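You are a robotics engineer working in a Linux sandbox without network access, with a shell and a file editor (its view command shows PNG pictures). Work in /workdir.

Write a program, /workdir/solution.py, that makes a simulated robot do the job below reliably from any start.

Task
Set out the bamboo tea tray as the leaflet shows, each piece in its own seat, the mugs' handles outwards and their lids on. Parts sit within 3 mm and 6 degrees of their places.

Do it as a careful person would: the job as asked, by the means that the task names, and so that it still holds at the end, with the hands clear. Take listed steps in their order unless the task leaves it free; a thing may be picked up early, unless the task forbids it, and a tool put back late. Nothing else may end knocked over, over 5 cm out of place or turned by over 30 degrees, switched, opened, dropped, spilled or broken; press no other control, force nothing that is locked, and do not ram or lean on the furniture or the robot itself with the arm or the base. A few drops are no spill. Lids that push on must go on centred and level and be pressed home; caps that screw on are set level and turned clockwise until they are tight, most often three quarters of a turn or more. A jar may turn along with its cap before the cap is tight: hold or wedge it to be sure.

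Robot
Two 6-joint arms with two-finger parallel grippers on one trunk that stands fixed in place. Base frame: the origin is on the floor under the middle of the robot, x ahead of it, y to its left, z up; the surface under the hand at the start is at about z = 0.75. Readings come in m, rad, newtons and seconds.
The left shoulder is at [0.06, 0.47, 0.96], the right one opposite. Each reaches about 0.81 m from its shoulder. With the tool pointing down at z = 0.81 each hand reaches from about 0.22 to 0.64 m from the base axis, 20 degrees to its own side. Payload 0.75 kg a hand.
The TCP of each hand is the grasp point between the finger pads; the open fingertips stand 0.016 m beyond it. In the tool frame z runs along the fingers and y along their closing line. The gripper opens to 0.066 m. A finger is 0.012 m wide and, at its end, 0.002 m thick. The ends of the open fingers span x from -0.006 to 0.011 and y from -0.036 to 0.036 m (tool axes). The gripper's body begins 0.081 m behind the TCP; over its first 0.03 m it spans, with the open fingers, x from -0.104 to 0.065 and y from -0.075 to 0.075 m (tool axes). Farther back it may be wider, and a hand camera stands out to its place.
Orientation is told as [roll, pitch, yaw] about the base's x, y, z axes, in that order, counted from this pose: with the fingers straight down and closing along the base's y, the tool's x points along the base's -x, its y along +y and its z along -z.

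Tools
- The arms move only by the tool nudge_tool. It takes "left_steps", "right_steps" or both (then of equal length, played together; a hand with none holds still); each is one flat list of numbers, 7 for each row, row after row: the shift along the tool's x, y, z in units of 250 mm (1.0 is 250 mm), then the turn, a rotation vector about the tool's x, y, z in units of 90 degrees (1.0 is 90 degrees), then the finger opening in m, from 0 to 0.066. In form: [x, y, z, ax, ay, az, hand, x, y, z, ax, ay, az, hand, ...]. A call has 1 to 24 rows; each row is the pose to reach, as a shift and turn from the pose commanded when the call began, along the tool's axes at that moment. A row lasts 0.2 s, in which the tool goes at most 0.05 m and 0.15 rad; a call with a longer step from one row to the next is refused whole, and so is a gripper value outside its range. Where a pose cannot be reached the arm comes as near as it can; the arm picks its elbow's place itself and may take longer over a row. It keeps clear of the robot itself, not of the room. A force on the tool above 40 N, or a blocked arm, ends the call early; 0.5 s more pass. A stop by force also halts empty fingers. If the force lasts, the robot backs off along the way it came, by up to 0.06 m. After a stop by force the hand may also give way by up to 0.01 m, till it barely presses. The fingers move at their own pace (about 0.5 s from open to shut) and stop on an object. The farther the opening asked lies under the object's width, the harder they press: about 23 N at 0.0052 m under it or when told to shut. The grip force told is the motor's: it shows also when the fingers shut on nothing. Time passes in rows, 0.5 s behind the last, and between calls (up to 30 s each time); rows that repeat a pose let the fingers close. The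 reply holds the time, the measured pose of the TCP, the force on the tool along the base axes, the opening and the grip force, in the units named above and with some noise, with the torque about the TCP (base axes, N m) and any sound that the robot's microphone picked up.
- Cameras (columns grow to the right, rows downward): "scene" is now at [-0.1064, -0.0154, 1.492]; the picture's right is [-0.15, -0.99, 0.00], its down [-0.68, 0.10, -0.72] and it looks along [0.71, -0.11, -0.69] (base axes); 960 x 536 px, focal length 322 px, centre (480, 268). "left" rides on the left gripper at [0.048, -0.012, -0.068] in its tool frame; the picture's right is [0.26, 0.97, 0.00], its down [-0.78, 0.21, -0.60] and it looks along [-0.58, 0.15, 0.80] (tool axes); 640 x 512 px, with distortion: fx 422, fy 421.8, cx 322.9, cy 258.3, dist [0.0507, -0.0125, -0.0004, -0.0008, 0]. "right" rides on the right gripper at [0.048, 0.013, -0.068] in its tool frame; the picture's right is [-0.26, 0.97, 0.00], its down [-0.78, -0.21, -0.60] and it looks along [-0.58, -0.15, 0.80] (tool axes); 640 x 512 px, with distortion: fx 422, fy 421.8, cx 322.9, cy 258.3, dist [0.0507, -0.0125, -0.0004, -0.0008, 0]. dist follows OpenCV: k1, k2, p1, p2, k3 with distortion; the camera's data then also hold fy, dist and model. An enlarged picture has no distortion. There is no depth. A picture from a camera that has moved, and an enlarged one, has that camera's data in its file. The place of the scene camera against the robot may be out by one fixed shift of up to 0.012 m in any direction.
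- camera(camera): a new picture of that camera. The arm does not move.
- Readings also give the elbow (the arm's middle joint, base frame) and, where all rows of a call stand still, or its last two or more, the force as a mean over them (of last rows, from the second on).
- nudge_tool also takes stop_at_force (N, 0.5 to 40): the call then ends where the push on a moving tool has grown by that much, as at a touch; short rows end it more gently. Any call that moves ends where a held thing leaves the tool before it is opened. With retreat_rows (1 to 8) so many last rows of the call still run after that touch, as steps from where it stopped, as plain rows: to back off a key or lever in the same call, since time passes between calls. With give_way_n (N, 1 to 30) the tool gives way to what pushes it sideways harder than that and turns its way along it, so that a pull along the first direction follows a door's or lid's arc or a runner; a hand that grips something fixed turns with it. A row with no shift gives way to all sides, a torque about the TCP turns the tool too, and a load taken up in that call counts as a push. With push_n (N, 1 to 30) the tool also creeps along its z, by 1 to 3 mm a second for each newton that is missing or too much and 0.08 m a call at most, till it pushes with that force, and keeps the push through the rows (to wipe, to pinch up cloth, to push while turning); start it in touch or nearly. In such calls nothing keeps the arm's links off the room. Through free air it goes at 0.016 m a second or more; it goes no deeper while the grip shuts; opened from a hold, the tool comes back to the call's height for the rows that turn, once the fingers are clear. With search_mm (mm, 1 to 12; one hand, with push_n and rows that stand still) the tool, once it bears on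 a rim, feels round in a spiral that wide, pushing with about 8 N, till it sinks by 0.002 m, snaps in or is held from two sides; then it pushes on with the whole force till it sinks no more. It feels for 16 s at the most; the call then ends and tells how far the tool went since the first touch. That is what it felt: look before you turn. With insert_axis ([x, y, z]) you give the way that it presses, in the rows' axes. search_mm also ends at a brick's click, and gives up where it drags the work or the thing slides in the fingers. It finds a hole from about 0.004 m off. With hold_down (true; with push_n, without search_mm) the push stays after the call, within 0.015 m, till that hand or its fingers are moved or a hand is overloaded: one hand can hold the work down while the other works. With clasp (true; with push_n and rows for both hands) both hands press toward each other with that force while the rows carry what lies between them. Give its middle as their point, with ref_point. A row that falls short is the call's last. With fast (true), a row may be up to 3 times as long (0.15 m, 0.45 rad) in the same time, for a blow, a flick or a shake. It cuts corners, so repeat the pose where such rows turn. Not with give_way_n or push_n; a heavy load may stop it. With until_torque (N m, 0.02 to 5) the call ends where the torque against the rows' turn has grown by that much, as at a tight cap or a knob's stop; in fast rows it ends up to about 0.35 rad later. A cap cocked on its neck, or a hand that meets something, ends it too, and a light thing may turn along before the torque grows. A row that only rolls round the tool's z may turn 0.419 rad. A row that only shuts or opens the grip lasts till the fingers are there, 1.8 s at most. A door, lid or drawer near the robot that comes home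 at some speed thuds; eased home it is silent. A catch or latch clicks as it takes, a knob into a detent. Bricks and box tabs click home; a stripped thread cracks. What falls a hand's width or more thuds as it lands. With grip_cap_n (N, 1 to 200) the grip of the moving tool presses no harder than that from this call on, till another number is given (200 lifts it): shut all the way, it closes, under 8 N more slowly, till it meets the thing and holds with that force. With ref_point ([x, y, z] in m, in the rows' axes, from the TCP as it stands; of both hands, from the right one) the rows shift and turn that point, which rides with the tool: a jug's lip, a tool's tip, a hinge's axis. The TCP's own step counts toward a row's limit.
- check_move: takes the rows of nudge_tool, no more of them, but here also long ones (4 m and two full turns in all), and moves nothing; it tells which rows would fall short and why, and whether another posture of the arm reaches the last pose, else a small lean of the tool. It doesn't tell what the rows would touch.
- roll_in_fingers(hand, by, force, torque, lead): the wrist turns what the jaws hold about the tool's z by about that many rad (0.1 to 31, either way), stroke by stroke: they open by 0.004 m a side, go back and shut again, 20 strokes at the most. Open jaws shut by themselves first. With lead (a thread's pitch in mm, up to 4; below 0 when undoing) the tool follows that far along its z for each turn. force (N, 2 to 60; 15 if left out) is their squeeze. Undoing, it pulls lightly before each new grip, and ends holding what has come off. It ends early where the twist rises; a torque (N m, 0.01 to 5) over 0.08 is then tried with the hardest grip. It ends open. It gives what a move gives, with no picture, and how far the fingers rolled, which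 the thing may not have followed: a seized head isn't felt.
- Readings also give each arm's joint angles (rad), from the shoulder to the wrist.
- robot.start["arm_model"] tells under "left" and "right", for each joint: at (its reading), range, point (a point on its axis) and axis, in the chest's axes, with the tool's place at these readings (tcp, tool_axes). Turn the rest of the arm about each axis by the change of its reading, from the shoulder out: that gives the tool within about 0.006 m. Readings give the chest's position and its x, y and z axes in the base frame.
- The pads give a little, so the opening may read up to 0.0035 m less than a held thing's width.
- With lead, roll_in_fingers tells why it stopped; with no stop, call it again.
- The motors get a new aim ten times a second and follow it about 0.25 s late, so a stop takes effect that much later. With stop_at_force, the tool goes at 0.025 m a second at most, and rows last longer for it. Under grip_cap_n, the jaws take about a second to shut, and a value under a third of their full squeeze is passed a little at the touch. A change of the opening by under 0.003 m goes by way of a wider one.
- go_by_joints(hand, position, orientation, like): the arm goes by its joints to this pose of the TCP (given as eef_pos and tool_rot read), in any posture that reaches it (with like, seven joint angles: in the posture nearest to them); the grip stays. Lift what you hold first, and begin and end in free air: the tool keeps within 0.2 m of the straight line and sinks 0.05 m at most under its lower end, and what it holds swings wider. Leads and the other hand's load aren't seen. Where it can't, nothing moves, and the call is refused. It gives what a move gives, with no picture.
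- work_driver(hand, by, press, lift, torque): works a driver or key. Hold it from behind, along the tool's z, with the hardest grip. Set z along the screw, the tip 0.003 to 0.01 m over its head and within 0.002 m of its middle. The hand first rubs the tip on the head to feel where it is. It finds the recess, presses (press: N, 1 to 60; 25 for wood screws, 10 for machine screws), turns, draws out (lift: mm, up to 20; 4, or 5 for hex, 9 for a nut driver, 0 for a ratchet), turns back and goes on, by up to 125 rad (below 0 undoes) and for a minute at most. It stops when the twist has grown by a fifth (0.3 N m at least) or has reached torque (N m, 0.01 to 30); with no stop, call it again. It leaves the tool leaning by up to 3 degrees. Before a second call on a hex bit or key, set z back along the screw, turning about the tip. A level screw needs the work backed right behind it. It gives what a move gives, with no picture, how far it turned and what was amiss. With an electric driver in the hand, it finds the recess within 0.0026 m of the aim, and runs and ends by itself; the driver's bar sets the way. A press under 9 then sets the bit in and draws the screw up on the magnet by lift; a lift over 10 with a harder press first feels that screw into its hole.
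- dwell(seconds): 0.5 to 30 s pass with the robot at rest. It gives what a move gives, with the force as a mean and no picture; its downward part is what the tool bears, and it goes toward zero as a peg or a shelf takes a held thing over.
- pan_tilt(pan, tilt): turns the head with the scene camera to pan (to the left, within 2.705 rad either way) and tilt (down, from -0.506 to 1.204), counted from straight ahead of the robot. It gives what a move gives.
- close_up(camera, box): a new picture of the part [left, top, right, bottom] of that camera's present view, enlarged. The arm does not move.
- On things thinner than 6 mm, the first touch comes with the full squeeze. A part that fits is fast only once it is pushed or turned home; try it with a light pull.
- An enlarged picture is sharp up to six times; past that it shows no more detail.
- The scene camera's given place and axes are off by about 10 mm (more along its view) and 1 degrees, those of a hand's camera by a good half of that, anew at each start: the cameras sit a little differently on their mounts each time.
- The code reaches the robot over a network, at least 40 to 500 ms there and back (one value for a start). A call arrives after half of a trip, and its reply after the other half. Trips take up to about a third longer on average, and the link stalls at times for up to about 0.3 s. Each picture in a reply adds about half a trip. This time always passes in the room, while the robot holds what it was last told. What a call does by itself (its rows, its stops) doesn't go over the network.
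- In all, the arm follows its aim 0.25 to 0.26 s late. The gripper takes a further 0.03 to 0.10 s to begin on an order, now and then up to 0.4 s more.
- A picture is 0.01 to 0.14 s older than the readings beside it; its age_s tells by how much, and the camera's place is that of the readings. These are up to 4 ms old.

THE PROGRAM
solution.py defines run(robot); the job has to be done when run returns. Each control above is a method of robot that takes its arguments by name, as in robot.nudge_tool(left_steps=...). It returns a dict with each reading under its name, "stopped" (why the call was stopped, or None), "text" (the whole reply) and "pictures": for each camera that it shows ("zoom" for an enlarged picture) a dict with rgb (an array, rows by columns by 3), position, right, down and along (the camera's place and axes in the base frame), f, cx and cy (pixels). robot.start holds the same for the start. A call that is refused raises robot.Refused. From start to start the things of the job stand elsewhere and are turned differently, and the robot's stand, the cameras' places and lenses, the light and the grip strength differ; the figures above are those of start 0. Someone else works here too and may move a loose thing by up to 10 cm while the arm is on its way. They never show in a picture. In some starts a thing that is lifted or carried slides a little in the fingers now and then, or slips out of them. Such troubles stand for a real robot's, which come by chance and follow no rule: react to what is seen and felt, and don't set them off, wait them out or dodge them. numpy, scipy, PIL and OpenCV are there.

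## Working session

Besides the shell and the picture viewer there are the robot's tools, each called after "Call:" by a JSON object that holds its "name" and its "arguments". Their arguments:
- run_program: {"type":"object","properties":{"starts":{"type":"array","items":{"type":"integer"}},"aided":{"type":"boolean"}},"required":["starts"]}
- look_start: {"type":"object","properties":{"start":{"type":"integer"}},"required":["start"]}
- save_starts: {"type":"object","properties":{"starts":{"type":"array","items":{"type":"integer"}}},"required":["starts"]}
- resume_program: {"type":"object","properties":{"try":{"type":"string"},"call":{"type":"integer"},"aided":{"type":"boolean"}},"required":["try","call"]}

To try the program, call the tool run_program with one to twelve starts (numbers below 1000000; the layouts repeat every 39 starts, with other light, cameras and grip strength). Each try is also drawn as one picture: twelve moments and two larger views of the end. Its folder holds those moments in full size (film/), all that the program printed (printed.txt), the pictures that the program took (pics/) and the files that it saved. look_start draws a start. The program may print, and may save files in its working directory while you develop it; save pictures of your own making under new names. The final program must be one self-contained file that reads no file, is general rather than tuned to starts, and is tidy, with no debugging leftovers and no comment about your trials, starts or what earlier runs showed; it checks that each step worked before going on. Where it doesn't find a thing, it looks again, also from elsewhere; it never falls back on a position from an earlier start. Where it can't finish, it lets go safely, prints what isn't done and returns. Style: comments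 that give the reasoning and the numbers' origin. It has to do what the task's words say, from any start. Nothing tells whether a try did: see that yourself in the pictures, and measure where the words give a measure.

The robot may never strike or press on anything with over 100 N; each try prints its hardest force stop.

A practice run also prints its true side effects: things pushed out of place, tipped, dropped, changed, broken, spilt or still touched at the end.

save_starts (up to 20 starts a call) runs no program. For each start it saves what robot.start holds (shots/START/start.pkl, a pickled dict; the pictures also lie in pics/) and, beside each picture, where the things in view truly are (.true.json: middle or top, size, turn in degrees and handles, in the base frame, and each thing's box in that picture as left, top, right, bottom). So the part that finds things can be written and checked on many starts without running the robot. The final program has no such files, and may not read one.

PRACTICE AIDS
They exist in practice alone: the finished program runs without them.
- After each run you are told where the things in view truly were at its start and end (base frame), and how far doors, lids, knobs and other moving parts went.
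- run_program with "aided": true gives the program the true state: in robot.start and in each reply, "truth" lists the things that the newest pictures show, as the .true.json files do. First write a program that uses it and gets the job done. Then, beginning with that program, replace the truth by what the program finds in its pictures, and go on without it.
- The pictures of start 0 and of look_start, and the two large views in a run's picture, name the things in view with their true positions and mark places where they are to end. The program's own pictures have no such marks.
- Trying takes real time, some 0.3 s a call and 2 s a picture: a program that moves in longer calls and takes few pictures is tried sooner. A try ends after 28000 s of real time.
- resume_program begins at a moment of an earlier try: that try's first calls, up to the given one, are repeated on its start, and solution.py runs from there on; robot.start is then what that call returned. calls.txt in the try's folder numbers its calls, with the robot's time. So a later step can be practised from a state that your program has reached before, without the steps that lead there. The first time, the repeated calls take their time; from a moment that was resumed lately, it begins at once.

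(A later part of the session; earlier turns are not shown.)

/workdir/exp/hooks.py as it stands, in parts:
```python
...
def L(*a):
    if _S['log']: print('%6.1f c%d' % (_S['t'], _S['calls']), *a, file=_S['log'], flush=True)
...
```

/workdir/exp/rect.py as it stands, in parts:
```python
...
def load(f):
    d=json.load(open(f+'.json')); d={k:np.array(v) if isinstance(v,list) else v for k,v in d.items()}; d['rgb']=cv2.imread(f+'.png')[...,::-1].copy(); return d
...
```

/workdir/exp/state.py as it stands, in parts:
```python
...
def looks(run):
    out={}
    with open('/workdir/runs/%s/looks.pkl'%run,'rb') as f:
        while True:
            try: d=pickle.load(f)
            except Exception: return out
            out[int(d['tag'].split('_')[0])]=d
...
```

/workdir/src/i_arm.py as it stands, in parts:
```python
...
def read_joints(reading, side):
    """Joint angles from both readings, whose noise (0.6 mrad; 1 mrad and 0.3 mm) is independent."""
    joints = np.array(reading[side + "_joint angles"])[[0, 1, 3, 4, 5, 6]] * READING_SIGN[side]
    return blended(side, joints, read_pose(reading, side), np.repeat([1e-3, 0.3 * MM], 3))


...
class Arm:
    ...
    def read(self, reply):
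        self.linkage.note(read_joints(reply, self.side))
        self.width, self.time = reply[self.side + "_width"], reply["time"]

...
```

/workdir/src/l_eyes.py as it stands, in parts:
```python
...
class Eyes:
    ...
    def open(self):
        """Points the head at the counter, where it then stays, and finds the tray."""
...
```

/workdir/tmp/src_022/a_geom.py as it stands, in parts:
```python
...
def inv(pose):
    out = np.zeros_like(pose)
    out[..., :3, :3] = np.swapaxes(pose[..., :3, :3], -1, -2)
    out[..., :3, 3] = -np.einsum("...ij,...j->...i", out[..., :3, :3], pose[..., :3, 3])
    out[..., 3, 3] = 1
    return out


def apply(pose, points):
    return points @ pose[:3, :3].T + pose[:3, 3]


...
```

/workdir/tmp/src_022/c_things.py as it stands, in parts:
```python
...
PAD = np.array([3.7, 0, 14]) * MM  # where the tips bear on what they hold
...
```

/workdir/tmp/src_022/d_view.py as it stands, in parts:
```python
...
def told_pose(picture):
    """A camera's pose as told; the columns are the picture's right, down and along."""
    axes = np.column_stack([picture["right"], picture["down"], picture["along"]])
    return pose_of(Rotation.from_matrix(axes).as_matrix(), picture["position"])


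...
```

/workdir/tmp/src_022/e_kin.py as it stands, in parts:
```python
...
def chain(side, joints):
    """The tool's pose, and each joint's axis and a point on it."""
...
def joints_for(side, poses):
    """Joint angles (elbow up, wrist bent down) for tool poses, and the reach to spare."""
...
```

```bash
cd /workdir && for s in 61 74 75 42 76 71; do echo == $s; awk '/CARRY/{on=($4=="infuser"||$4=="lid"||$4=="mug")} on' runs/023_start$s/log.txt | grep "check.*toseat\|STROKE\|CARRY" | awk '/CARRY/{if(q)print q; q=""; next} /STROKE/{ if ($6+0<16) print; next}{q=$0}END{print q}' | cut -c8-100; done
```

```text
== 61
c908   STROKE mug goal 4.0 got 3.7 [-0.1 -0.1  0.   0.3 -1.   3.7] bend 0.72 wrist 1.01
c911   STROKE mug goal 0.0 got 0.9 [ 0.  -0.3  0.1  0.6 -0.8  0.9] bend 0.73 wrist 1.00
c916  check mug True 0.87  toseat [-0.1  0.   0.1  0.2 -0.6  0.2] 
c961   STROKE mug goal 4.0 got 4.8 [-0.1  0.1 -0.2 -1.1 -0.1  4.8] bend 1.56 wrist 0.63
c964   STROKE mug goal 0.0 got 1.3 [-0.2  0.1 -0.1 -0.5  0.   1.3] bend 1.57 wrist 0.62
c969  check mug True 0.90  toseat [ 0.1 -0.  -0.1 -0.8 -0.2  0.3] 
c1019   STROKE infuser goal 15.4 got 19.0 [ 0.  -0.4 -0.   1.1 -2.  19. ] bend 0.89 wrist 0.8
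c1022   STROKE infuser goal 8.0 got 5.9 [-0.  -0.1  0.   0.7 -2.3  5.9] bend 0.91 wrist 0.78
c1025   STROKE infuser goal 0.0 got 0.6 [ 0.1 -0.3 -0.   0.8 -2.4  0.6] bend 0.92 wrist 0.76
c1030  check infuser True 0.63  toseat [ 0.1 -0.   0.   0.6 -2.3  0.2] 
c1066   STROKE infuser goal 5.5 got 4.8 [-0.1  0.2 -0.  -0.6 -0.5  4.8] bend 1.19 wrist 1.20
c1069   STROKE infuser goal 0.0 got 0.5 [-0.1  0.1  0.   0.5  0.2  0.5] bend 1.20 wrist 1.19
c1074  check infuser True 0.73  toseat [-0.1  0.   0.   0.4  0.1  0.2] 
c1107   STROKE lid goal 0.0 got 0.1 [-0.7  0.   0.  -0.2 -1.3  0.1] bend 0.80 wrist 0.94
c1112  check lid True 0.82  toseat [-0.  -0.4 -0.  -0.1 -1.  -0.3] 
c1133   STROKE lid goal 0.0 got -0.3 [-0.1 -1.4 -0.   0.  -0.7 -0.3] bend 1.17 wrist 1.23
c1138  check lid True 0.74  toseat [-0.6 -1.1 -0.   0.2 -0.6 -0.4] 
== 74
c800   STROKE mug goal 4.0 got 3.9 [-0.1  0.   0.2 -0.9 -0.5  3.9] bend 1.28 wrist 1.29
c803   STROKE mug goal 0.0 got 0.5 [-0.2  0.1  0.2 -1.3  0.2  0.5] bend 1.28 wrist 1.28
c808  check mug True 0.89  toseat [-0.  -0.   0.1 -1.5  0.2  0.3] 
c852   STROKE mug goal 4.0 got 6.6 [-0.1  0.1 -0.3 -1.   1.   6.6] bend 0.70 wrist 1.20
c861   STROKE mug goal 4.0 got 5.2 [ 0.   0.  -0.5  0.1  1.3  5.2] bend 0.71 wrist 1.19
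c864   STROKE mug goal 0.0 got 0.5 [ 0.  -0.   0.   0.2  0.8  0.5] bend 0.72 wrist 1.18
c869  check mug True 0.93  toseat [ 0.  -0.1  0.3  0.4  0.9  0.3] 
c926   STROKE infuser goal 5.7 got 8.2 [-0.2 -0.4  0.   1.3 -1.4  8.2] bend 0.66 wrist 0.46
c929   STROKE infuser goal 0.0 got 3.6 [-0.1 -0.5 -0.   2.6 -1.6  3.6] bend 0.66 wrist 0.45
c932   STROKE infuser goal 0.0 got 2.0 [-0.  -0.4 -0.   2.9  0.1  2. ] bend 0.65 wrist 0.45
c935   STROKE infuser goal 0.0 got 3.5 [-0.2 -0.7 -0.   3.4 -0.   3.5] bend 0.64 wrist 0.45
c938   STROKE infuser goal -2.0 got 0.6 [ 0.1 -0.8 -0.   3.1  1.   0.6] bend 0.64 wrist 0.45
c943  check infuser True 0.95  toseat [-0.  -0.1 -0.   2.5  0.8  0.2] 
c982   STROKE infuser goal 7.5 got 11.2 [ 0.1  0.4 -0.  -4.1 -1.7 11.2] bend 0.92 wrist 1.09
c985   STROKE infuser goal 0.0 got 0.8 [ 0.   0.3 -0.  -3.2 -1.9  0.8] bend 0.92 wrist 1.07
c990  check infuser True 0.73  toseat [ 0.1  0.   0.  -1.5 -1.2  0.1] 
c1018   STROKE lid goal 0.0 got 1.2 [ 0.3 -0.6 -0.   2.   0.6  1.2] bend 0.31 wrist 0.75
c1023  check lid True 0.86  toseat [-0.4 -0.5  0.   1.9  0.5 -0.3] 
c1052   STROKE lid goal 0.0 got 2.6 [ 0.2 -0.1  0.  -1.8  0.6  2.6] bend 0.78 wrist 1.24
c1055   STROKE lid goal 0.0 got 2.5 [-0.3  0.3 -0.  -2.7 -0.4  2.5] bend 0.79 wrist 1.23
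c1058   STROKE lid goal -2.0 got 0.1 [ 0.3 -0.5  0.  -1.4 -0.3  0.1] bend 0.79 wrist 1.23
c1063  check lid True 0.79  toseat [ 0.3  0.2  0.  -1.3 -0.1 -0.3] 
== 75
c1020   STROKE mug goal 4.0 got 2.9 [-0.3  0.1  0.1 -1.3  0.3  2.9] bend 0.76 wrist 1.26
c1023   STROKE mug goal 0.0 got 3.7 [-0.   0.   0.   0.4  1.8  3.7] bend 0.75 wrist 1.26
c1026   STROKE mug goal -2.0 got 0.4 [-0.1  0.  -0.1  0.4  1.8  0.4] bend 0.75 wrist 1.26
c1031  check mug True 0.79  toseat [-0.1  0.  -0.2  0.5  1.6  0.3] 
c1073   STROKE mug goal 4.0 got 4.9 [-0.1 -0.  -0.1 -0.5 -0.9  4.9] bend 1.16 wrist 1.22
c1076   STROKE mug goal 0.0 got 0.6 [-0.   0.  -0.1 -0.4 -0.7  0.6] bend 1.16 wrist 1.21
c1081  check mug True 0.89  toseat [ 0.  -0.1 -0.3 -0.1 -0.7  0.5] 
c1136   STROKE infuser goal 8.9 got 9.1 [-0.4  0.1 -0.   0.1 -0.3  9.1] bend 0.86 wrist 1.06
c1139   STROKE infuser goal 0.0 got -0.1 [-0.   0.   0.   1.5  0.8 -0.1] bend 0.87 wrist 1.03
c1144  check infuser True 0.83  toseat [ 0.  -0.1 -0.   1.9  0.9  0.1] 
c1174   STROKE infuser goal 15.6 got 17.3 [-0.   0.1  0.  -0.3  0.1 17.3] bend 1.28 wrist 1.2
c1177   STROKE infuser goal 6.3 got 6.9 [0.1 0.  0.  1.4 1.7 6.9] bend 1.30 wrist 1.20
c1180   STROKE infuser goal 0.0 got 0.8 [ 0.1  0.2 -0.   0.9  1.5  0.8] bend 1.31 wrist 1.18
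c1185  check infuser True 0.73  toseat [-0.1  0.   0.   1.2  0.9  0.1] 
c1206   STROKE lid goal 0.0 got 0.2 [ 0.2 -0.9 -0.  -0.9  0.3  0.2] bend 0.79 wrist 1.12
c1211  check lid True 0.78  toseat [ 1.  -1.3 -0.  -0.7  0.4  0.3] 
c1296   STROKE lid goal 0.0 got 0.8 [-0.2  0.1  0.   0.7 -0.7  0.8] bend 0.78 wrist 1.80
c1301  check lid True 0.77  toseat [-0.1  0.4 -0.   0.4 -0.6 -0.4] 
== 42
c751   STROKE mug goal 4.0 got 4.8 [-0.1  0.1  0.1 -1.  -0.2  4.8] bend 1.72 wrist 0.84
c754   STROKE mug goal 0.0 got 0.6 [-0.1  0.1  0.1 -0.6 -0.6  0.6] bend 1.73 wrist 0.82
c759  check mug True 0.82  toseat [-0.  -0.   0.5 -0.5 -0.4  0.3] 
c802   STROKE mug goal 4.0 got 4.3 [-0.   0.1 -0.  -0.8  0.7  4.3] bend 0.77 wrist 1.39
c805   STROKE mug goal 0.0 got 0.5 [-0.1 -0.   0.1 -0.2  0.6  0.5] bend 0.77 wrist 1.38
c810  check mug True 0.81  toseat [-0.1  0.   0.  -0.3  0.4  0.3] 
c859   STROKE infuser goal 14.9 got 14.8 [ 0.   0.1 -0.   0.3  0.4 14.8] bend 1.06 wrist 1.73
c862   STROKE infuser goal 3.8 got 2.7 [-0.3  0.2  0.  -0.1 -0.5  2.7] bend 1.07 wrist 1.71
c865   STROKE infuser goal 0.0 got 0.6 [-0.1  0.1  0.   0.7 -0.6  0.6] bend 1.07 wrist 1.71
c870  check infuser True 0.85  toseat [ 0.  -0.  -0.   0.7 -0.3  0.2] 
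c908   STROKE infuser goal 9.8 got 10.9 [-0.   0.2  0.   0.4  1.3 10.9] bend 0.88 wrist 1.15
c911   STROKE infuser goal 0.0 got 1.7 [-0.1 -0.1  0.   1.3  1.2  1.7] bend 0.90 wrist 1.14
c916  check infuser True 0.69  toseat [ 0.   0.1 -0.   0.8  1.1  0.2] 
c947   STROKE lid goal 0.0 got 0.2 [-0.8 -0.1 -0.  -0.2 -1.3  0.2] bend 0.74 wrist 0.40
c952  check lid True 0.90  toseat [-0.8 -1.5  0.  -0.7 -0.8 -0.8] 
c978   STROKE lid goal 0.0 got 0.2 [ 0.3 -0.7  0.  -0.5  1.3  0.2] bend 0.85 wrist 1.20
c983  check lid True 0.80  toseat [ 0.6 -0.6 -0.  -0.6  1.3 -0.4] 
== 76
c958   STROKE mug goal 4.0 got 5.0 [-0.   0.   0.1 -2.8 -0.7  5. ] bend 0.82 wrist 1.21
c961   STROKE mug goal 0.0 got 3.5 [ 0.3 -0.4  0.  -0.7  0.4  3.5] bend 0.82 wrist 1.19
c964   STROKE mug goal -2.0 got 2.2 [ 0.2 -0.3  0.  -0.5  0.5  2.2] bend 0.82 wrist 1.19
c973   STROKE mug goal 4.0 got 3.1 [ 0.  -0.1  0.  -2.2 -0.5  3.1] bend 0.82 wrist 1.20
c976   STROKE mug goal 0.0 got 0.8 [ 0.  -0.2  0.  -1.6 -0.5  0.8] bend 0.82 wrist 1.19
c981  check mug True 0.81  toseat [-0.   0.1  0.  -1.6 -0.5  0.4] 
c1021   STROKE mug goal 4.0 got 3.4 [ 0.1 -0.  -0.1  2.1  2.   3.4] bend 1.55 wrist 1.02
c1024   STROKE mug goal 0.0 got 1.4 [ 0.   0.2 -0.1  1.2  0.8  1.4] bend 1.55 wrist 1.01
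c1029  check mug True 0.86  toseat [-0.  -0.   0.1  1.1  0.9  0.3] 
c1080   STROKE infuser goal 9.6 got 7.0 [-0.   0.4 -0.  -2.9  0.9  7. ] bend 0.84 wrist 1.10
c1083   STROKE infuser goal 0.0 got 1.0 [-0.  -0.1  0.  -0.   2.3  1. ] bend 0.84 wrist 1.08
c1088  check infuser True 0.87  toseat [ 0.2 -0.4  0.   0.2  2.5  0.1] 
c1118   STROKE infuser goal 15.4 got 14.2 [ 0.  -0.1 -0.  -0.1  1.5 14.2] bend 1.34 wrist 1.1
c1121   STROKE infuser goal 3.2 got 2.4 [-0.2  0.   0.  -0.3  1.1  2.4] bend 1.35 wrist 1.13
c1124   STROKE infuser goal 0.0 got 0.1 [-0.3  0.1 -0.  -1.3  0.1  0.1] bend 1.35 wrist 1.12
c1129  check infuser True 0.74  toseat [-0.1  0.1 -0.  -1.2  0.3  0.1] 
c1153   STROKE lid goal 0.0 got -0.1 [ 0.   0.1 -0.  -0.9 -0.2 -0.1] bend 0.84 wrist 1.11
c1158  check lid True 0.82  toseat [ 0.9 -0.7  0.  -0.7 -0.  -0.3] 
c1260   STROKE lid goal 0.0 got 1.1 [ 0.  -0.1  0.   0.1  0.5  1.1] bend 1.36 wrist 1.14
c1265  check lid True 0.78  toseat [ 0.2  0.5 -0.   0.2  0.6 -0.5] 
== 71
c1051   STROKE mug goal 4.0 got 4.4 [ 0.1  0.2 -0.2 -0.3  0.3  4.4] bend 0.71 wrist 0.57
c1054   STROKE mug goal 0.0 got 0.7 [ 0.   0.  -0.2 -0.6 -0.2  0.7] bend 0.73 wrist 0.55
c1059  check mug True 0.88  toseat [ 0.  -0.1 -0.2 -0.4  0.2  0.4] 
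c1103   STROKE mug goal 4.0 got 3.9 [ 0.   0.   0.3  1.6 -0.2  3.9] bend 1.16 wrist 1.14
c1106   STROKE mug goal 0.0 got 0.6 [-0.1  0.1 -0.1  1.6  0.1  0.6] bend 1.16 wrist 1.14
c1111  check mug True 0.93  toseat [ 0.   0.  -1.4  1.6 -0.2  0.4] 
c1169   STROKE infuser goal 14.5 got 15.7 [ 0.  -0.5 -0.   0.2  0.1 15.7] bend 0.75 wrist 0.6
c1172   STROKE infuser goal 4.7 got 6.4 [ 0.2 -0.5  0.   1.6  1.1  6.4] bend 0.75 wrist 0.58
c1175   STROKE infuser goal 0.0 got 0.5 [-0.1 -0.  -0.  -1.2 -0.3  0.5] bend 0.77 wrist 0.57
c1180  check infuser True 0.49  toseat [-0.1  0.1 -0.  -1.1 -0.1  0.2] 
c1213   STROKE infuser goal 12.1 got 11.0 [ 0.1 -0.  -0.   1.   0.3 11. ] bend 0.92 wrist 1.2
c1216   STROKE infuser goal 0.0 got 0.4 [-0.4 -0.1  0.   0.9 -1.1  0.4] bend 0.93 wrist 1.19
c1221  check infuser True 0.78  toseat [-0.3 -0.3  0.   1.1 -1.1  0.2] 
c1252   STROKE lid goal 0.0 got -0.4 [ 0.   0.4  0.   0.   0.8 -0.4] bend 0.74 wrist 0.62
c1257  check lid True 0.78  toseat [ 0.1  0.1  0.   0.2  0.8 -0.4] 
c1285   STROKE lid goal 0.0 got -0.5 [ 0.1  0.5 -0.   0.9 -0.9 -0.5] bend 0.87 wrist 1.24
c1290  check lid True 0.80  toseat [-0.3  0.3 -0.  -0.1 -1.4 -0.3] 
```

```bash
cd /workdir && sed -n 1300,1329p runs/023_start61/log.txt | cut -c1-190; cat runs/023_start74/printed.txt | head; ls runs/023_start74/film
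```

```text
2067.1 c1013  check infuser True 0.69  inhand [-0.3 -0.  -0.1  1.1  0.3  0.1] toseat [-0.3 -0.3 -0.   0.7 -2.6 37. ] 
2067.1 c1013   STROKE infuser goal 36.6 got 37.0 [-0.3 -0.3 -0.   0.7 -2.6 37. ] bend 0.86 wrist 0.86
2071.2 c1014    move l pace 2.5 miss [-0.6 -0.4 -0.4] dq [-1.2  0.4  0.7  0.8 -1.2 -2.8] F [-0.1 -0.5 -0.5] w 52.6
2071.2 c1015   see 1015_left tra:0.85 mug:0.80 inf:0.85 spo:0.83 rigmat:0.87 spo:0.68
2071.2 c1016   see 1016_rightzoom tra:0.83 mug:0.80 org:0.82 spo:0.75 spo:0.67 inf:0.69 mug:0.96 yelcar:0.92 redcar:0.85 lefmat:0.88 cofsti:0.89 grecar:0.92 sugsti:0.78 div:0.71 div:0.81 mil
2071.2 c1016  check infuser True 0.69  inhand [-0.3 -0.1 -0.2  1.1  0.3  0. ] toseat [-0.1 -0.3 -0.   0.6 -2.5 26.4] 
2071.2 c1016   STROKE infuser goal 26.0 got 26.4 [-0.1 -0.3 -0.   0.6 -2.5 26.4] bend 0.88 wrist 0.83
2075.3 c1017    move l pace 2.5 miss [-0.8  0.3 -3.4] dq [-1.   4.4  2.   0.9 -1.6 -2.7] F [-4.1  7.3 -1.9] w 52.6
2075.3 c1018   see 1018_left tra:0.89 mug:0.83 inf:0.85 spo:0.81 rigmat:0.84 spo:0.66
2075.3 c1019   see 1019_rightzoom tra:0.82 mug:0.80 org:0.83 spo:0.82 spo:0.65 inf:0.64 yelcar:0.90 redcar:0.83 grecar:0.86 cofsti:0.88 div:0.68 div:0.75 sugsti:0.80 mil:0.81 lefmat:0.90 cof
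2075.3 c1019  check infuser True 0.64  inhand [-0.3 -0.1 -0.2  1.   0.4  0.1] toseat [ 0.  -0.4 -0.   1.1 -2.  19. ] 
2075.3 c1019   STROKE infuser goal 15.4 got 19.0 [ 0.  -0.4 -0.   1.1 -2.  19. ] bend 0.89 wrist 0.81
2079.4 c1020    move l pace 2.5 miss [-0.3 -0.8  2.3] dq [-0.8 -1.5 -5.  -2.   4.9 -0.5] F [ 1.9 -6.3 -1. ] w 52.6
2079.4 c1021   see 1021_left tra:0.90 mug:0.94 spo:0.72 inf:0.81 rigmat:0.83 spo:0.63
2079.4 c1022   see 1022_rightzoom tra:0.84 mug:0.77 org:0.81 spo:0.80 spo:0.71 inf:0.66 redcar:0.87 yelcar:0.86 div:0.81 div:0.59 grecar:0.87 mil:0.84 cofsti:0.79 sugsti:0.70 lefmat:0.89
2079.4 c1022  check infuser True 0.66  inhand [-0.3 -0.1 -0.2  1.1  0.4  0. ] toseat [-0.  -0.1  0.   0.7 -2.3  5.9] 
2079.4 c1022   STROKE infuser goal 8.0 got 5.9 [-0.  -0.1  0.   0.7 -2.3  5.9] bend 0.91 wrist 0.78
2083.1 c1023    move l pace 2.5 miss [-0.2 -0.2 -0.4] dq [-1.1  2.9 -5.3  1.9  5.9 -3.2] F [-1.3  2.7 -2.4] w 52.6
2083.1 c1024   see 1024_left mug:0.94 tra:0.91 spo:0.73 inf:0.77 rigmat:0.80 spo:0.63
2083.1 c1025   see 1025_rightzoom tra:0.85 mug:0.82 spo:0.83 org:0.81 spo:0.76 inf:0.69 redcar:0.83 yelcar:0.86 mil:0.82 div:0.65 grecar:0.88 sugsti:0.58
2083.1 c1025  check infuser True 0.69  inhand [-0.3 -0.2 -0.2  1.   0.4  0.1] toseat [ 0.1 -0.3 -0.   0.8 -2.4  0.6] 
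2083.1 c1025   STROKE infuser goal 0.0 got 0.6 [ 0.1 -0.3 -0.   0.8 -2.4  0.6] bend 0.92 wrist 0.76
2085.9 c1026    fingers l asked 66.0 read 66.2
2088.2 c1027    move l pace 10.0 miss [-0.7  0.1 -1.3] dq [-0.2  0.5  2.8 -2.4 -1.9  2.6] F [-2.7  5.1 -0.9] w 66.2
2088.2 c1028   see 1028_left tra:0.89 mug:0.91 spo:0.82 inf:0.73 rigmat:0.87 spo:0.68
2088.2 c1029   see 1029_rightzoom tra:0.83 mug:0.80 spo:0.82 org:0.81 spo:0.69 inf:0.77 redcar:0.83 yelcar:0.83 mil:0.85 mug:0.84 div:0.67 grecar:0.85 sugsti:0.65
2088.2 c1030   see 1030_zoom tra:0.92 rigmat:0.79 mug:0.79 spo:0.98 spo:0.83 inf:0.63 mug:0.87 mil:0.99
2088.2 c1030  check infuser True 0.63  toseat [ 0.1 -0.   0.   0.6 -2.3  0.2] 
2088.2 c1030 SEATED #################...
2088.2 c1030 plan cpu 0.1 
00_0s.png
01_43s.png
02_112s.png
03_188s.png
04_302s.png
05_588s.png
06_726s.png
07_993s.png
08_1225s.png
09_1380s.png
10_1856s.png
11_1867s.png
```

```bash
cd /workdir && cat > tmp/t28.py <<'E'
exec(open('/workdir/exp/state.py').read())
np.set_printoptions(precision=1)
run=_argv[1]; L=looks(run)
for k in sorted(L):
    if int(_argv[2])<=k<=int(_argv[3]):
        d=L[k]; T=d['things'][0][2]; o=[]
        for nm in ('mug','infuser'):
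            ps=[(inv(T)@p) for n,kk,p in d['things'] if n==nm and kk]
            p=min(ps,key=lambda p:np.linalg.norm(p[:2,3]*1e3-[-62,float(_argv[4])]))
            o.append('%s%s'%(nm[0],p[:3,3]*1e3-[-62,float(_argv[4]),0]))
        print(d['tag'],'tray',T[:3,3]*1e3,*o,*[apply(inv(T)@a[1],PAD)*1e3 for a in d['arms'] if a[0]==_argv[5]])
E
python3 tmp/t28.py 023_start61 995 1030 -96 left; sed -n 1278,1299p runs/023_start61/log.txt | grep -v " see " | cut -c1-150
```

```text
999_left tray [441.3   5.2 750.1] m[-0.5 -0.2  8.3] i[ -0.4   0.7 114.9] [-62.1 -96.3 175.6]
1000_rightzoom tray [441.3   5.2 750.1] m[-0.5 -0.2  8.3] i[ -0.5   0.8 115.3] [-62.1 -96.3 175.6]
1001_zoom tray [441.3   5.2 750.1] m[-0.5 -0.2  8.3] i[ -0.4   0.9 115.2] [-62.2 -96.3 175.6]
1003_left tray [441.3   5.2 750.1] m[-0.5 -0.2  8.3] i[-2.4 -0.3 97.3] [-63.8 -97.1 157.7]
1004_rightzoom tray [441.3   5.2 750.1] m[-0.5 -0.2  8.3] i[-2.4 -0.3 97.5] [-63.8 -97.1 157.8]
1005_zoom tray [441.3   5.2 750.1] m[-0.5 -0.2  8.3] i[-2.4 -0.3 97.5] [-63.8 -97.1 157.8]
1009_left tray [441.3   5.2 750.1] m[-0.5 -0.2  8.3] i[-2.6 -1.2 88.8] [-63.9 -98.  149.1]
1010_rightzoom tray [441.3   5.2 750.1] m[-0.4 -0.2  8.3] i[-2.6 -1.1 88.9] [-63.9 -98.  149.1]
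1012_left tray [441.3   5.2 750.1] m[-0.4 -0.2  8.3] i[-2.8 -1.  78.2] [-64.2 -97.7 138.5]
1013_rightzoom tray [441.3   5.2 750.1] m[-0.5 -0.1  8.3] i[-3.  -0.9 78.3] [-64.2 -97.7 138.5]
1015_left tray [441.3   5.2 750.1] m[-0.4 -0.2  8.3] i[-2.8 -0.8 67.6] [-64.3 -97.6 127.9]
1016_rightzoom tray [441.3   5.2 750.1] m[-0.5 -0.2  8.3] i[-2.9 -0.8 67.7] [-64.3 -97.6 127.9]
1018_left tray [441.3   5.2 750.1] m[-0.4 -0.3  8.3] i[-2.4 -1.5 60.1] [-64.  -98.1 120.4]
1019_rightzoom tray [441.3   5.2 750.1] m[-0.5 -0.2  8.3] i[-2.4 -1.4 60.3] [-64.  -98.1 120.4]
1021_left tray [441.3   5.2 750.1] m[-0.4 -0.   8.2] i[-2.6 -0.7 47.2] [-64.2 -97.6 107.3]
1022_rightzoom tray [441.3   5.2 750.1] m[-0.5 -0.   8.2] i[-2.7 -0.7 47.1] [-64.2 -97.6 107.3]
1024_left tray [441.3   5.2 750.1] m[-0.3 -0.1  8.2] i[-2.8 -0.9 41.7] [-64.3 -97.7 102. ]
1025_rightzoom tray [441.3   5.2 750.1] m[-0.4 -0.   8.2] i[-2.8 -0.9 41.9] [-64.3 -97.7 102. ]
1028_left tray [441.3   5.2 750.1] m[-0.4 -0.1  8.2] i[-2.8 -0.8 41.3] [-63.6 -98.1 129. ]
1029_rightzoom tray [441.3   5.2 750.1] m[-0.4 -0.   8.3] i[-2.7 -0.7 41.5] [-63.6 -98.1 129. ]
1030_zoom tray [441.3   5.2 750.1] m[-0.4 -0.1  8.2] i[-2.7 -0.7 41.4] [-63.6 -98.2 129. ]
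2049.8 c998    move r pace 30.0 miss [-0.6  0.2 -0.6] dq [ 3.8 -1.2  1.7 -4.3 -0.   4.5] F [2.8 0.3 2.4] w 66.1
2049.8 c998   watcher [ 317.3 -426.8 1130.2] cpu 0.1
2049.8 c1001  check infuser True 0.68  inhand [-0.3 -0.2 -0.2  1.2  0.3 -0.1] toseat [ 0.2  0.1 -0.  -1.1  0.  73.9] 
2054.7 c1002    move l pace 3.8 miss [ 0.2 -0.5  0.1] dq [-0.6  3.5 -7.2  1.4  5.4 -3.3] F [-0.7  0.6 -1.8] w 52.6
2054.7 c1005  check infuser True 0.63  inhand [-0.3 -0.2 -0.2  1.1  0.3 -0. ] toseat [-0.1 -0.2  0.   0.1 -1.9 56.2] 
2058.9 c1006    move l pace 10.0 miss [ 0.   0.3 -2. ] dq [-0.3  4.4 -3.2  1.5  4.3 -4. ] F [ 3.1 -5.6 -0.1] w 52.6
2060.8 c1007    move l pace 10.0 miss [0.  0.5 1.1] dq [ 0.1 -4.6  5.7  1.5 -3.6 -2. ] F [ 1.4 -3.7 -0.4] w 52.6
2060.8 c1007   settled infuser [-0.1  0.1 -0.   0.4 -0.1 53.9]
2063.1 c1008    move l pace 2.5 miss [0.1 0.4 0.1] dq [-0.1 -0.3 -0.1  1.9  1.8  0.2] F [ 3.  -4.7 -0.7] w 52.6
2063.1 c1010  check infuser True 0.61  inhand [-0.4 -0.2 -0.2  1.1  0.3  0. ] toseat [-0.2 -0.2 -0.   0.9 -2.1 47.6] 
2063.1 c1010   STROKE infuser goal 48.0 got 47.6 [-0.2 -0.2 -0.   0.9 -2.1 47.6] bend 0.84 wrist 0.89
2067.1 c1011    move l pace 2.5 miss [-0.4 -0.4 -0.3] dq [-0.7  2.6 -4.5 -1.2  4.   0.5] F [ 0.9 -0.2 -2.2] w 52.6
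```

```bash
cd /workdir && cat > tmp/t29.py <<'E'
exec(open('/workdir/exp/state.py').read())
np.set_printoptions(precision=1)
def picfiles(run):
    calls=[int(l.split()[0]) for l in open('/workdir/runs/%s/calls.txt'%run) if l.split()[-1] in ('camera','close_up')]
    g=sorted([f for f in glob.glob('/workdir/runs/%s/pics/*.png'%run) if '/000_' not in f],key=lambda f:int(os.path.basename(f).split('_')[0]))
    return dict(zip(calls,g))
run=_argv[1]; L=looks(run); P=picfiles(run); side=_argv[4]
j0=json.load(open('/workdir/start0/pics/000_%s.json'%side))
st=pickle.load(open('/workdir/shots/0/start.pkl','rb'))
mount=inv(chain(side,read_joints(st,side))[0])@told_pose(st['pictures'][side])
for k in sorted(L):
    d=L[k]
    if int(_argv[2])<=k<=int(_argv[3]) and d['tag'].endswith('_'+side):
        T=told_pose(json.load(open(P[k][:-3]+'json')))@inv(mount); q=joints_for(side,T)[0]
        A=[a[1] for a in d['arms'] if a[0]==side][0]; qa=joints_for(side,A)[0]
        print(d['tag'],'read',apply(T,PAD)*1e3,'est-read',(apply(A,PAD)-apply(T,PAD))*1e3,'q',q*1e3,'qa-q',(qa-q)*1e3)
E
python3 tmp/t29.py 023_start61 985 1030 left;  python3 tmp/t29.py 023_start61 1030 1075 left; grep "CARRY infuser" runs/023_start74/log.txt | cut -c1-160; python3 tmp/t29.py 023_start74 890 990 left
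```

```text
987_left read [428.2 497.  838.8] est-read [ 3.9  3.3 -1.7] q [ 133.9  609.3 1491.2 -102.8 1572.3 -113.8] qa-q [ -9.1   6.4 -12.9  29.2  -6.7 -26. ]
989_left read [429.8 497.6 827.9] est-read [ 3.9  3.1 -1.5] q [ 135.   630.2 1493.1 -103.1 1545.9 -112.2] qa-q [ -9.8   6.1 -13.3  29.5  -5.9 -25.8]
999_left read [380.1 -87.3 923.8] est-read [-1.3 -3.5  1.9] q [-1095.8   718.9   976.    164.3   968.   2780.3] qa-q [-11.2  -1.7   4.2  27.7 -15.9 -30.1]
1003_left read [378.7 -88.1 905.9] est-read [-1.6 -3.6  1.9] q [-1095.9   728.9  1018.2   161.5   913.5  2773.7] qa-q [-11.5  -1.7   4.   28.  -15.3 -30.2]
1009_left read [378.4 -88.8 897.3] est-read [-1.4 -3.7  1.9] q [-1096.8   738.8  1028.7   164.1   894.2  2763.7] qa-q [-11.2  -1.1   3.1  28.2 -15.2 -29.7]
1012_left read [378.4 -88.5 886.7] est-read [-1.7 -3.8  1.8] q [-1096.8   746.1  1052.2   169.4   862.1  2755.5] qa-q [-11.3  -1.2   3.6  28.  -15.5 -29.7]
1015_left read [378.3 -88.3 876.3] est-read [-1.7 -3.9  1.7] q [-1097.3   756.1  1069.5   176.2   835.6  2748.2] qa-q [-11.2  -0.7   2.9  28.  -15.3 -29.4]
1018_left read [378.7 -88.7 868.7] est-read [-1.8 -3.9  1.8] q [-1097.6   765.   1080.3   181.3   813.3  2742.8] qa-q [-11.2  -0.9   2.9  28.2 -15.1 -29.8]
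1021_left read [378.7 -88.  855.7] est-read [-2.  -4.2  1.6] q [-1097.3   780.3  1095.6   187.6   787.   2735.8] qa-q [-11.5  -0.3   2.4  28.3 -15.3 -30.4]
1024_left read [378.6 -88.  850.5] est-read [-2.1 -4.2  1.6] q [-1096.8   785.3  1105.4   188.2   769.5  2734.1] qa-q [-11.5  -0.2   2.4  28.6 -15.2 -30.3]
1028_left read [379.  -88.7 877.4] est-read [-1.7 -3.9  1.6] q [-1097.    754.4  1070.9   177.9   830.7  2748.3] qa-q [-11.3  -0.4   2.5  28.5 -15.2 -30. ]
1035_left read [373.1 267.5 843.5] est-read [ 5.  -1.7  0.4] q [-561.4  263.2 1938.3  -26.8  946.4  -19. ] qa-q [ -8.6   6.5 -12.2  26.1  -5.4 -24.7]
1037_left read [374.3 267.  833.9] est-read [ 4.7 -1.7  0.4] q [-561.   286.5 1941.8  -26.6  920.9  -15.5] qa-q [ -8.7   6.3 -12.1  25.8  -4.6 -24.3]
1044_left read [375.5 102.2 925.8] est-read [ 3.6 -2.8  0.4] q [-850.2  494.9 1264.1  -25.8 1389.1  -45. ] qa-q [ -8.8   7.7 -14.5  24.9  -4.  -25.1]
1048_left read [376.1 103.4 907.7] est-read [ 3.4 -3.1  0.3] q [-849.   506.5 1306.6  -22.9 1334.3  -44. ] qa-q [ -9.2   8.  -14.6  24.6  -4.  -25. ]
1053_left read [375.9 104.4 900.1] est-read [ 3.6 -3.   0.3] q [-848.3  511.7 1324.3  -22.3 1312.9  -46.3] qa-q [ -8.8   8.  -14.8  24.7  -3.9 -25.2]
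1056_left read [376.6 103.2 890.6] est-read [ 3.5 -3.   0.2] q [-848.3  523.5 1337.1  -23.6 1285.   -46.3] qa-q [ -8.8   8.2 -15.   24.5  -3.4 -25.2]
1059_left read [376.7 103.3 878.4] est-read [ 3.7 -3.   0.2] q [-848.6  537.9 1354.9  -22.4 1254.6  -46.8] qa-q [ -8.5   8.3 -15.3  24.7  -3.2 -25.1]
1062_left read [376.3 104.6 867.2] est-read [ 3.5 -3.1  0.4] q [-846.9  544.9 1382.5  -24.3 1217.1  -44.6] qa-q [ -8.8   7.9 -15.4  24.4  -2.6 -24.9]
1065_left read [377.4 103.7 855.9] est-read [ 3.2 -3.2  0.3] q [-846.6  563.5 1390.4  -24.3 1190.4  -44.1] qa-q [ -8.8   7.7 -15.   23.5  -2.3 -24.2]
1068_left read [376.5 104.6 851.4] est-read [ 3.4 -3.1  0.2] q [-847.   567.6 1399.4  -23.6 1180.2  -44. ] qa-q [ -8.6   7.6 -14.6  23.8  -2.8 -24. ]
1072_left read [377.3 103.9 878.9] est-read [ 3.5 -3.2  0.3] q [-846.8  533.2 1361.1  -22.6 1248.1  -44.3] qa-q [ -8.8   8.2 -15.4  24.   -3.  -24.6]
1504.1 c882 CARRY infuser [487.1 382.2 782.3] tilt 0 seat [ 0.  0. 33.] left cost 2.6 w56 pad[ 0.  -1.  61.6] lean 60>60 seat drop 0 cpu 76
1603.0 c943 CARRY infuser [478.1 145.8 790. ] tilt 0 seat [ 0.  0. 33.] left cost 0.2 w56 pad[ 0.   0.1 59.7] lean 10>10 seat drop 0 cpu 82
901_left read [ 374.2 -202.3  931.2] est-read [13.4  8.5 -4. ] q [-1238.9   905.9   895.6   912.8   475.3  2108.5] qa-q [ 21.1   2.2  -4.3 -38.9  14.9  -1.6]
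905_left read [ 378.4 -202.9  915.4] est-read [11.8  8.2 -4.3] q [-1228.9   960.    795.9   722.8   548.   2289.4] qa-q [ 21.1   0.8  -1.5 -39.3  12.8  -1.4]
913_left read [ 377.  -201.7  903.6] est-read [11.9  8.1 -3.9] q [-1229.3   966.8   817.7   741.    530.8  2265.3] qa-q [ 20.8   1.3  -3.4 -39.9  14.   -0.9]
916_left read [ 377.  -202.5  894.9] est-read [12.4  8.4 -4. ] q [-1229.4   976.4   835.3   787.1   501.7  2215.9] qa-q [ 20.9   1.6  -3.1 -38.7  14.   -2.1]
919_left read [ 376.5 -203.6  886.1] est-read [12.4  8.4 -4. ] q [-1229.5   993.1   829.7   789.8   494.5  2208.5] qa-q [ 21.    1.6  -3.2 -40.4  14.1  -0.8]
922_left read [ 375.4 -203.5  874.4] est-read [12.7  8.5 -3.9] q [-1229.3  1004.1   849.1   827.8   467.6  2166.1] qa-q [ 20.9   1.6  -3.3 -39.4  14.4  -2.6]
925_left read [ 375.2 -203.2  865.8] est-read [13.2  8.8 -3.7] q [-1230.   1016.4   854.6   856.    457.3  2133.8] qa-q [ 21.3   1.3  -2.6 -37.7  13.7  -3. ]
928_left read [ 374.8 -204.4  861.3] est-read [13.2  8.8 -3.9] q [-1230.4  1026.5   852.3   871.9   448.1  2118.6] qa-q [ 21.1   1.8  -2.9 -38.1  13.8  -3.4]
931_left read [ 376.3 -204.9  859.3] est-read [13.4  8.8 -3.4] q [-1229.2  1036.    839.6   866.8   452.1  2126. ] qa-q [ 21.3   1.5  -3.8 -39.3  14.7  -1.7]
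934_left read [ 376.6 -205.4  861. ] est-read [13.1  8.8 -3.6] q [-1228.8  1036.2   833.6   858.2   455.1  2130.9] qa-q [ 21.    1.1  -2.8 -39.1  14.6  -2.6]
937_left read [ 376.8 -205.5  858.2] est-read [13.4  8.9 -3.6] q [-1229.2  1040.7   837.4   881.2   448.3  2108.7] qa-q [ 21.2   1.3  -3.  -38.3  14.5  -2.8]
941_left read [ 377.9 -205.7  882.9] est-read [12.8  8.5 -3.7] q [-1228.9  1006.    823.7   820.5   480.7  2180.1] qa-q [ 21.    1.6  -4.  -40.4  14.6  -0.7]
950_left read [478.1 143.5 843.6] est-read [-0.4  2.   2.6] q [ -613.7   787.9  1032.4  -109.1  1387.9 -1071.2] qa-q [ 23.1  -0.5  -1.7 -51.6  14.4   8.8]
952_left read [477.8 143.7 833.4] est-read [-0.4  2.   2.4] q [ -614.    802.8  1039.8  -109.   1370.8 -1065.4] qa-q [ 23.   -0.4  -1.4 -51.1  14.2   8.4]
960_left read [389.2  -7.2 922.2] est-read [0.7 2.7 0.7] q [ -958.    709.7   915.9   -18.7  1346.3 -2766.1] qa-q [ 21.2  -0.6  -0.7 -48.8  10.6   5.7]
964_left read [387.7  -6.1 904.7] est-read [1.  2.7 0.6] q [ -962.8   672.5  1047.     -8.4  1212.9 -2766.1] qa-q [ 21.1   0.   -2.2 -48.8  11.6   5.2]
969_left read [388.1  -6.1 900.2] est-read [0.9 3.  0.6] q [ -961.8   672.7  1062.8    -9.4  1192.2 -2765.3] qa-q [ 21.    0.3  -3.  -48.4  13.7   5. ]
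972_left read [388.8  -7.2 889.8] est-read [1.3 3.1 0.5] q [ -961.    682.1  1081.6   -12.2  1159.9 -2763.8] qa-q [ 21.4   0.3  -2.7 -48.8  13.1   5.6]
975_left read [389.3  -7.6 882.5] est-read [1.4 3.  0.2] q [ -959.9   692.9  1086.6   -14.9  1146.4 -2762.2] qa-q [ 21.6   0.4  -1.6 -49.4  11.1   5.8]
978_left read [389.   -8.  869.4] est-read [1.5 3.1 0.5] q [ -959.9   706.   1107.7   -17.4  1112.4 -2756.4] qa-q [ 21.6   0.1  -2.  -49.6  11.9   6.3]
981_left read [389.5  -9.1 862. ] est-read [1.5 3.2 0.4] q [ -959.8   718.1  1111.1   -19.2  1096.7 -2756.1] qa-q [ 21.7  -0.3  -1.1 -49.9  11.5   6.9]
984_left read [390.3  -9.6 851.7] est-read [1.6 3.2 0.6] q [ -959.3   733.8  1117.4   -18.5  1076.  -2756.3] qa-q [ 21.9  -0.5  -1.2 -50.7  11.5   7. ]
988_left read [388.3 -10.2 877. ] est-read [1.4 3.1 0.7] q [ -961.1   707.7  1078.1   -22.9  1144.1 -2758.5] qa-q [ 22.1  -0.8  -0.6 -50.6  10.9   6.9]
```

```bash
cd /workdir && cat src/e_kin.py; python3 - <<'E'
import pickle,numpy as np
st=pickle.load(open('/workdir/shots/0/start.pkl','rb'))
print(st['arm_model']['left'])
E
sed -n 1000,1004p runs/023_start61/calls.txt; find runs -name "*.pkl" | sed 's/.*\///' | sort | uniq -c
```

```text
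# --------------------------------------------------------------------------
# The arms' geometry, from robot.start["arm_model"]: waist, shoulder, elbow,
# forearm roll, wrist pitch and wrist roll.  Here both arms count their angles
# alike; the left arm's readings have the opposite sign at three joints.
# --------------------------------------------------------------------------

SHOULDER = {"left": np.array([0.06, 0.47, 0.96]), "right": np.array([0.06, -0.47, 0.96])}
READING_SIGN = {"left": np.array([-1, 1, 1, -1, 1, -1]), "right": np.ones(6)}
UPPER_ARM = np.array([0.0596, 0.0, 0.30])
FOREARM = 0.30
ARM_SPAN = np.linalg.norm(UPPER_ARM) + FOREARM
STRAIGHT_ELBOW = np.arctan2(UPPER_ARM[0], UPPER_ARM[2])  # its angle at that span
WRIST_TO_TCP = 0.1998
# The joints' ranges, a little narrowed: a row beyond them would change the aim in an untold way.
JOINT_RANGE = np.array([[-3.05, -1.8, 0.22, -3.05, -1.8, -3.05], [3.05, 1.21, 3.0, 3.05, 2.15, 3.05]])
FINGERS_DOWN = np.diag([-1.0, 1.0, -1.0])  # the tool's axes at roll, pitch and yaw zero


def about(axis, angles):
    """Rotation matrices about the y (1) or z (2) axis for an array of angles."""
    i, j = (axis + 1) % 3, (axis + 2) % 3
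    out = np.zeros(np.shape(angles) + (3, 3))
    out[..., axis, axis] = 1
    out[..., i, i] = out[..., j, j] = np.cos(angles)
    out[..., j, i] = np.sin(angles)
    out[..., i, j] = -out[..., j, i]
    return out


def chain(side, joints):
    """The tool's pose, and each joint's axis and a point on it."""
    rot, place = np.eye(3), SHOULDER[side]
    axes, places = [], []
    links = (0 * Z, UPPER_ARM, FOREARM * Z, 0 * Z, 0 * Z, WRIST_TO_TCP * Z)
    for angle, axis, link in zip(joints, (2, 1, 1, 2, 1, 2), links):
        axes.append(rot[:, axis])
        places.append(place)
        rot = rot @ about(axis, angle)
        place = place + rot @ link
    return pose_of(rot, place), np.array(axes), np.array(places)


def joint_twists(axes, places):
    """The tool's twist for a turn of each joint (6 x 6)."""
    return np.vstack([axes.T, np.cross(places, axes).T])


def joints_for(side, poses):
    """Joint angles (elbow up, wrist bent down) for tool poses, and the reach to spare."""
    wrist = poses[..., :3, 3] - WRIST_TO_TCP * poses[..., :3, 2] - SHOULDER[side]
    waist = np.arctan2(wrist[..., 1], wrist[..., 0])
    span = np.linalg.norm(wrist, axis=-1)
    upper = np.linalg.norm(UPPER_ARM)
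    bend = np.arccos(np.clip((span ** 2 - upper ** 2 - FOREARM ** 2) / (2 * upper * FOREARM), -1, 1))
    shoulder = (np.arccos(wrist[..., 2] / span) - STRAIGHT_ELBOW
                - np.arctan2(FOREARM * np.sin(bend), upper + FOREARM * np.cos(bend)))
    elbow = bend + STRAIGHT_ELBOW
    rest = np.swapaxes(about(2, waist) @ about(1, shoulder + elbow), -1, -2) @ poses[..., :3, :3]
    joints = np.stack([waist, shoulder, elbow, np.arctan2(rest[..., 1, 2], rest[..., 0, 2]),
                       np.arccos(np.clip(rest[..., 2, 2], -1, 1)),
                       np.arctan2(rest[..., 2, 1], -rest[..., 2, 0])], axis=-1)
    return joints, ARM_SPAN - span


def weight_torques(tool, axes, places, load=0.0):
    """What the links' weight puts on each joint (N m); masses as on arms of this size."""
    elbow, wrist = places[2], places[3]
    masses = [(0.8, 0.35 * places[1] + 0.65 * elbow, 2), (0.75, 0.35 * elbow + 0.65 * wrist, 4),
              (0.7, tool[:3, 3] - 0.11 * tool[:3, 2] - 0.012 * tool[:3, 0], 6),
              (load, tool[:3, 3], 6)]
    torques = np.zeros(6)
    for mass, point, count in masses:
        arms = point - places[:count]
        torques[:count] += 9.81 * mass * (axes[:count, 1] * arms[:, 0] - axes[:count, 0] * arms[:, 1])
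    return torques


def read_pose(reading, side):
    rot = Rotation.from_euler("xyz", reading[side + "_tool_rot"]).as_matrix() @ FINGERS_DOWN
    return pose_of(rot, reading[side + "_eef_pos"])


{'at': [1.04912, 0.24801, 0.0, 1.18159, 0.00087, 1.72369, 1.04685], 'range': [[-3.05433, 3.05433], [-1.81514, 1.22173], [0.0, 0.0], [0.03491, 3.10669], [-3.05433, 3.05433], [-1.8326, 2.19911], [-3.05433, 3.05433]], 'point': [[0.06, 0.47, -0.0481], [0.06, 0.47, 0.0], [0.06, 0.47, 0.0], [0.1255, 0.3561, 0.2762], [0.2242, 0.1844, 0.3043], [0.2735, 0.0986, 0.3184], [0.2728, 0.0996, 0.2137]], 'axis': [[0.0, 0.0, -1.0], [0.867, 0.4984, 0.0], [0.0, 0.0, 0.0], [0.867, 0.4984, 0.0], [-0.4934, 0.8583, -0.1407], [0.867, 0.4983, -0.0008], [0.0065, -0.0097, 0.9999]], 'slides': [False, False, False, False, False, False, False], 'tcp': [0.2723, 0.1005, 0.1187], 'tool_axes': [[-1.0, 0.0016, 0.0057], [0.0016, 1.0, 0.0097], [-0.0057, 0.0097, -0.9999]]}
1000 2050.8 s close_up
1001 2051.7 s close_up
1002 2054.7 s nudge_tool
1003 2055.2 s camera
1004 2055.8 s close_up
      7 act.pkl
     86 calibrated.pkl
      4 dither.pkl
     75 last_survey.pkl
      9 log.pkl
     87 looks.pkl
     87 survey.pkl
      7 truth.pkl
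```

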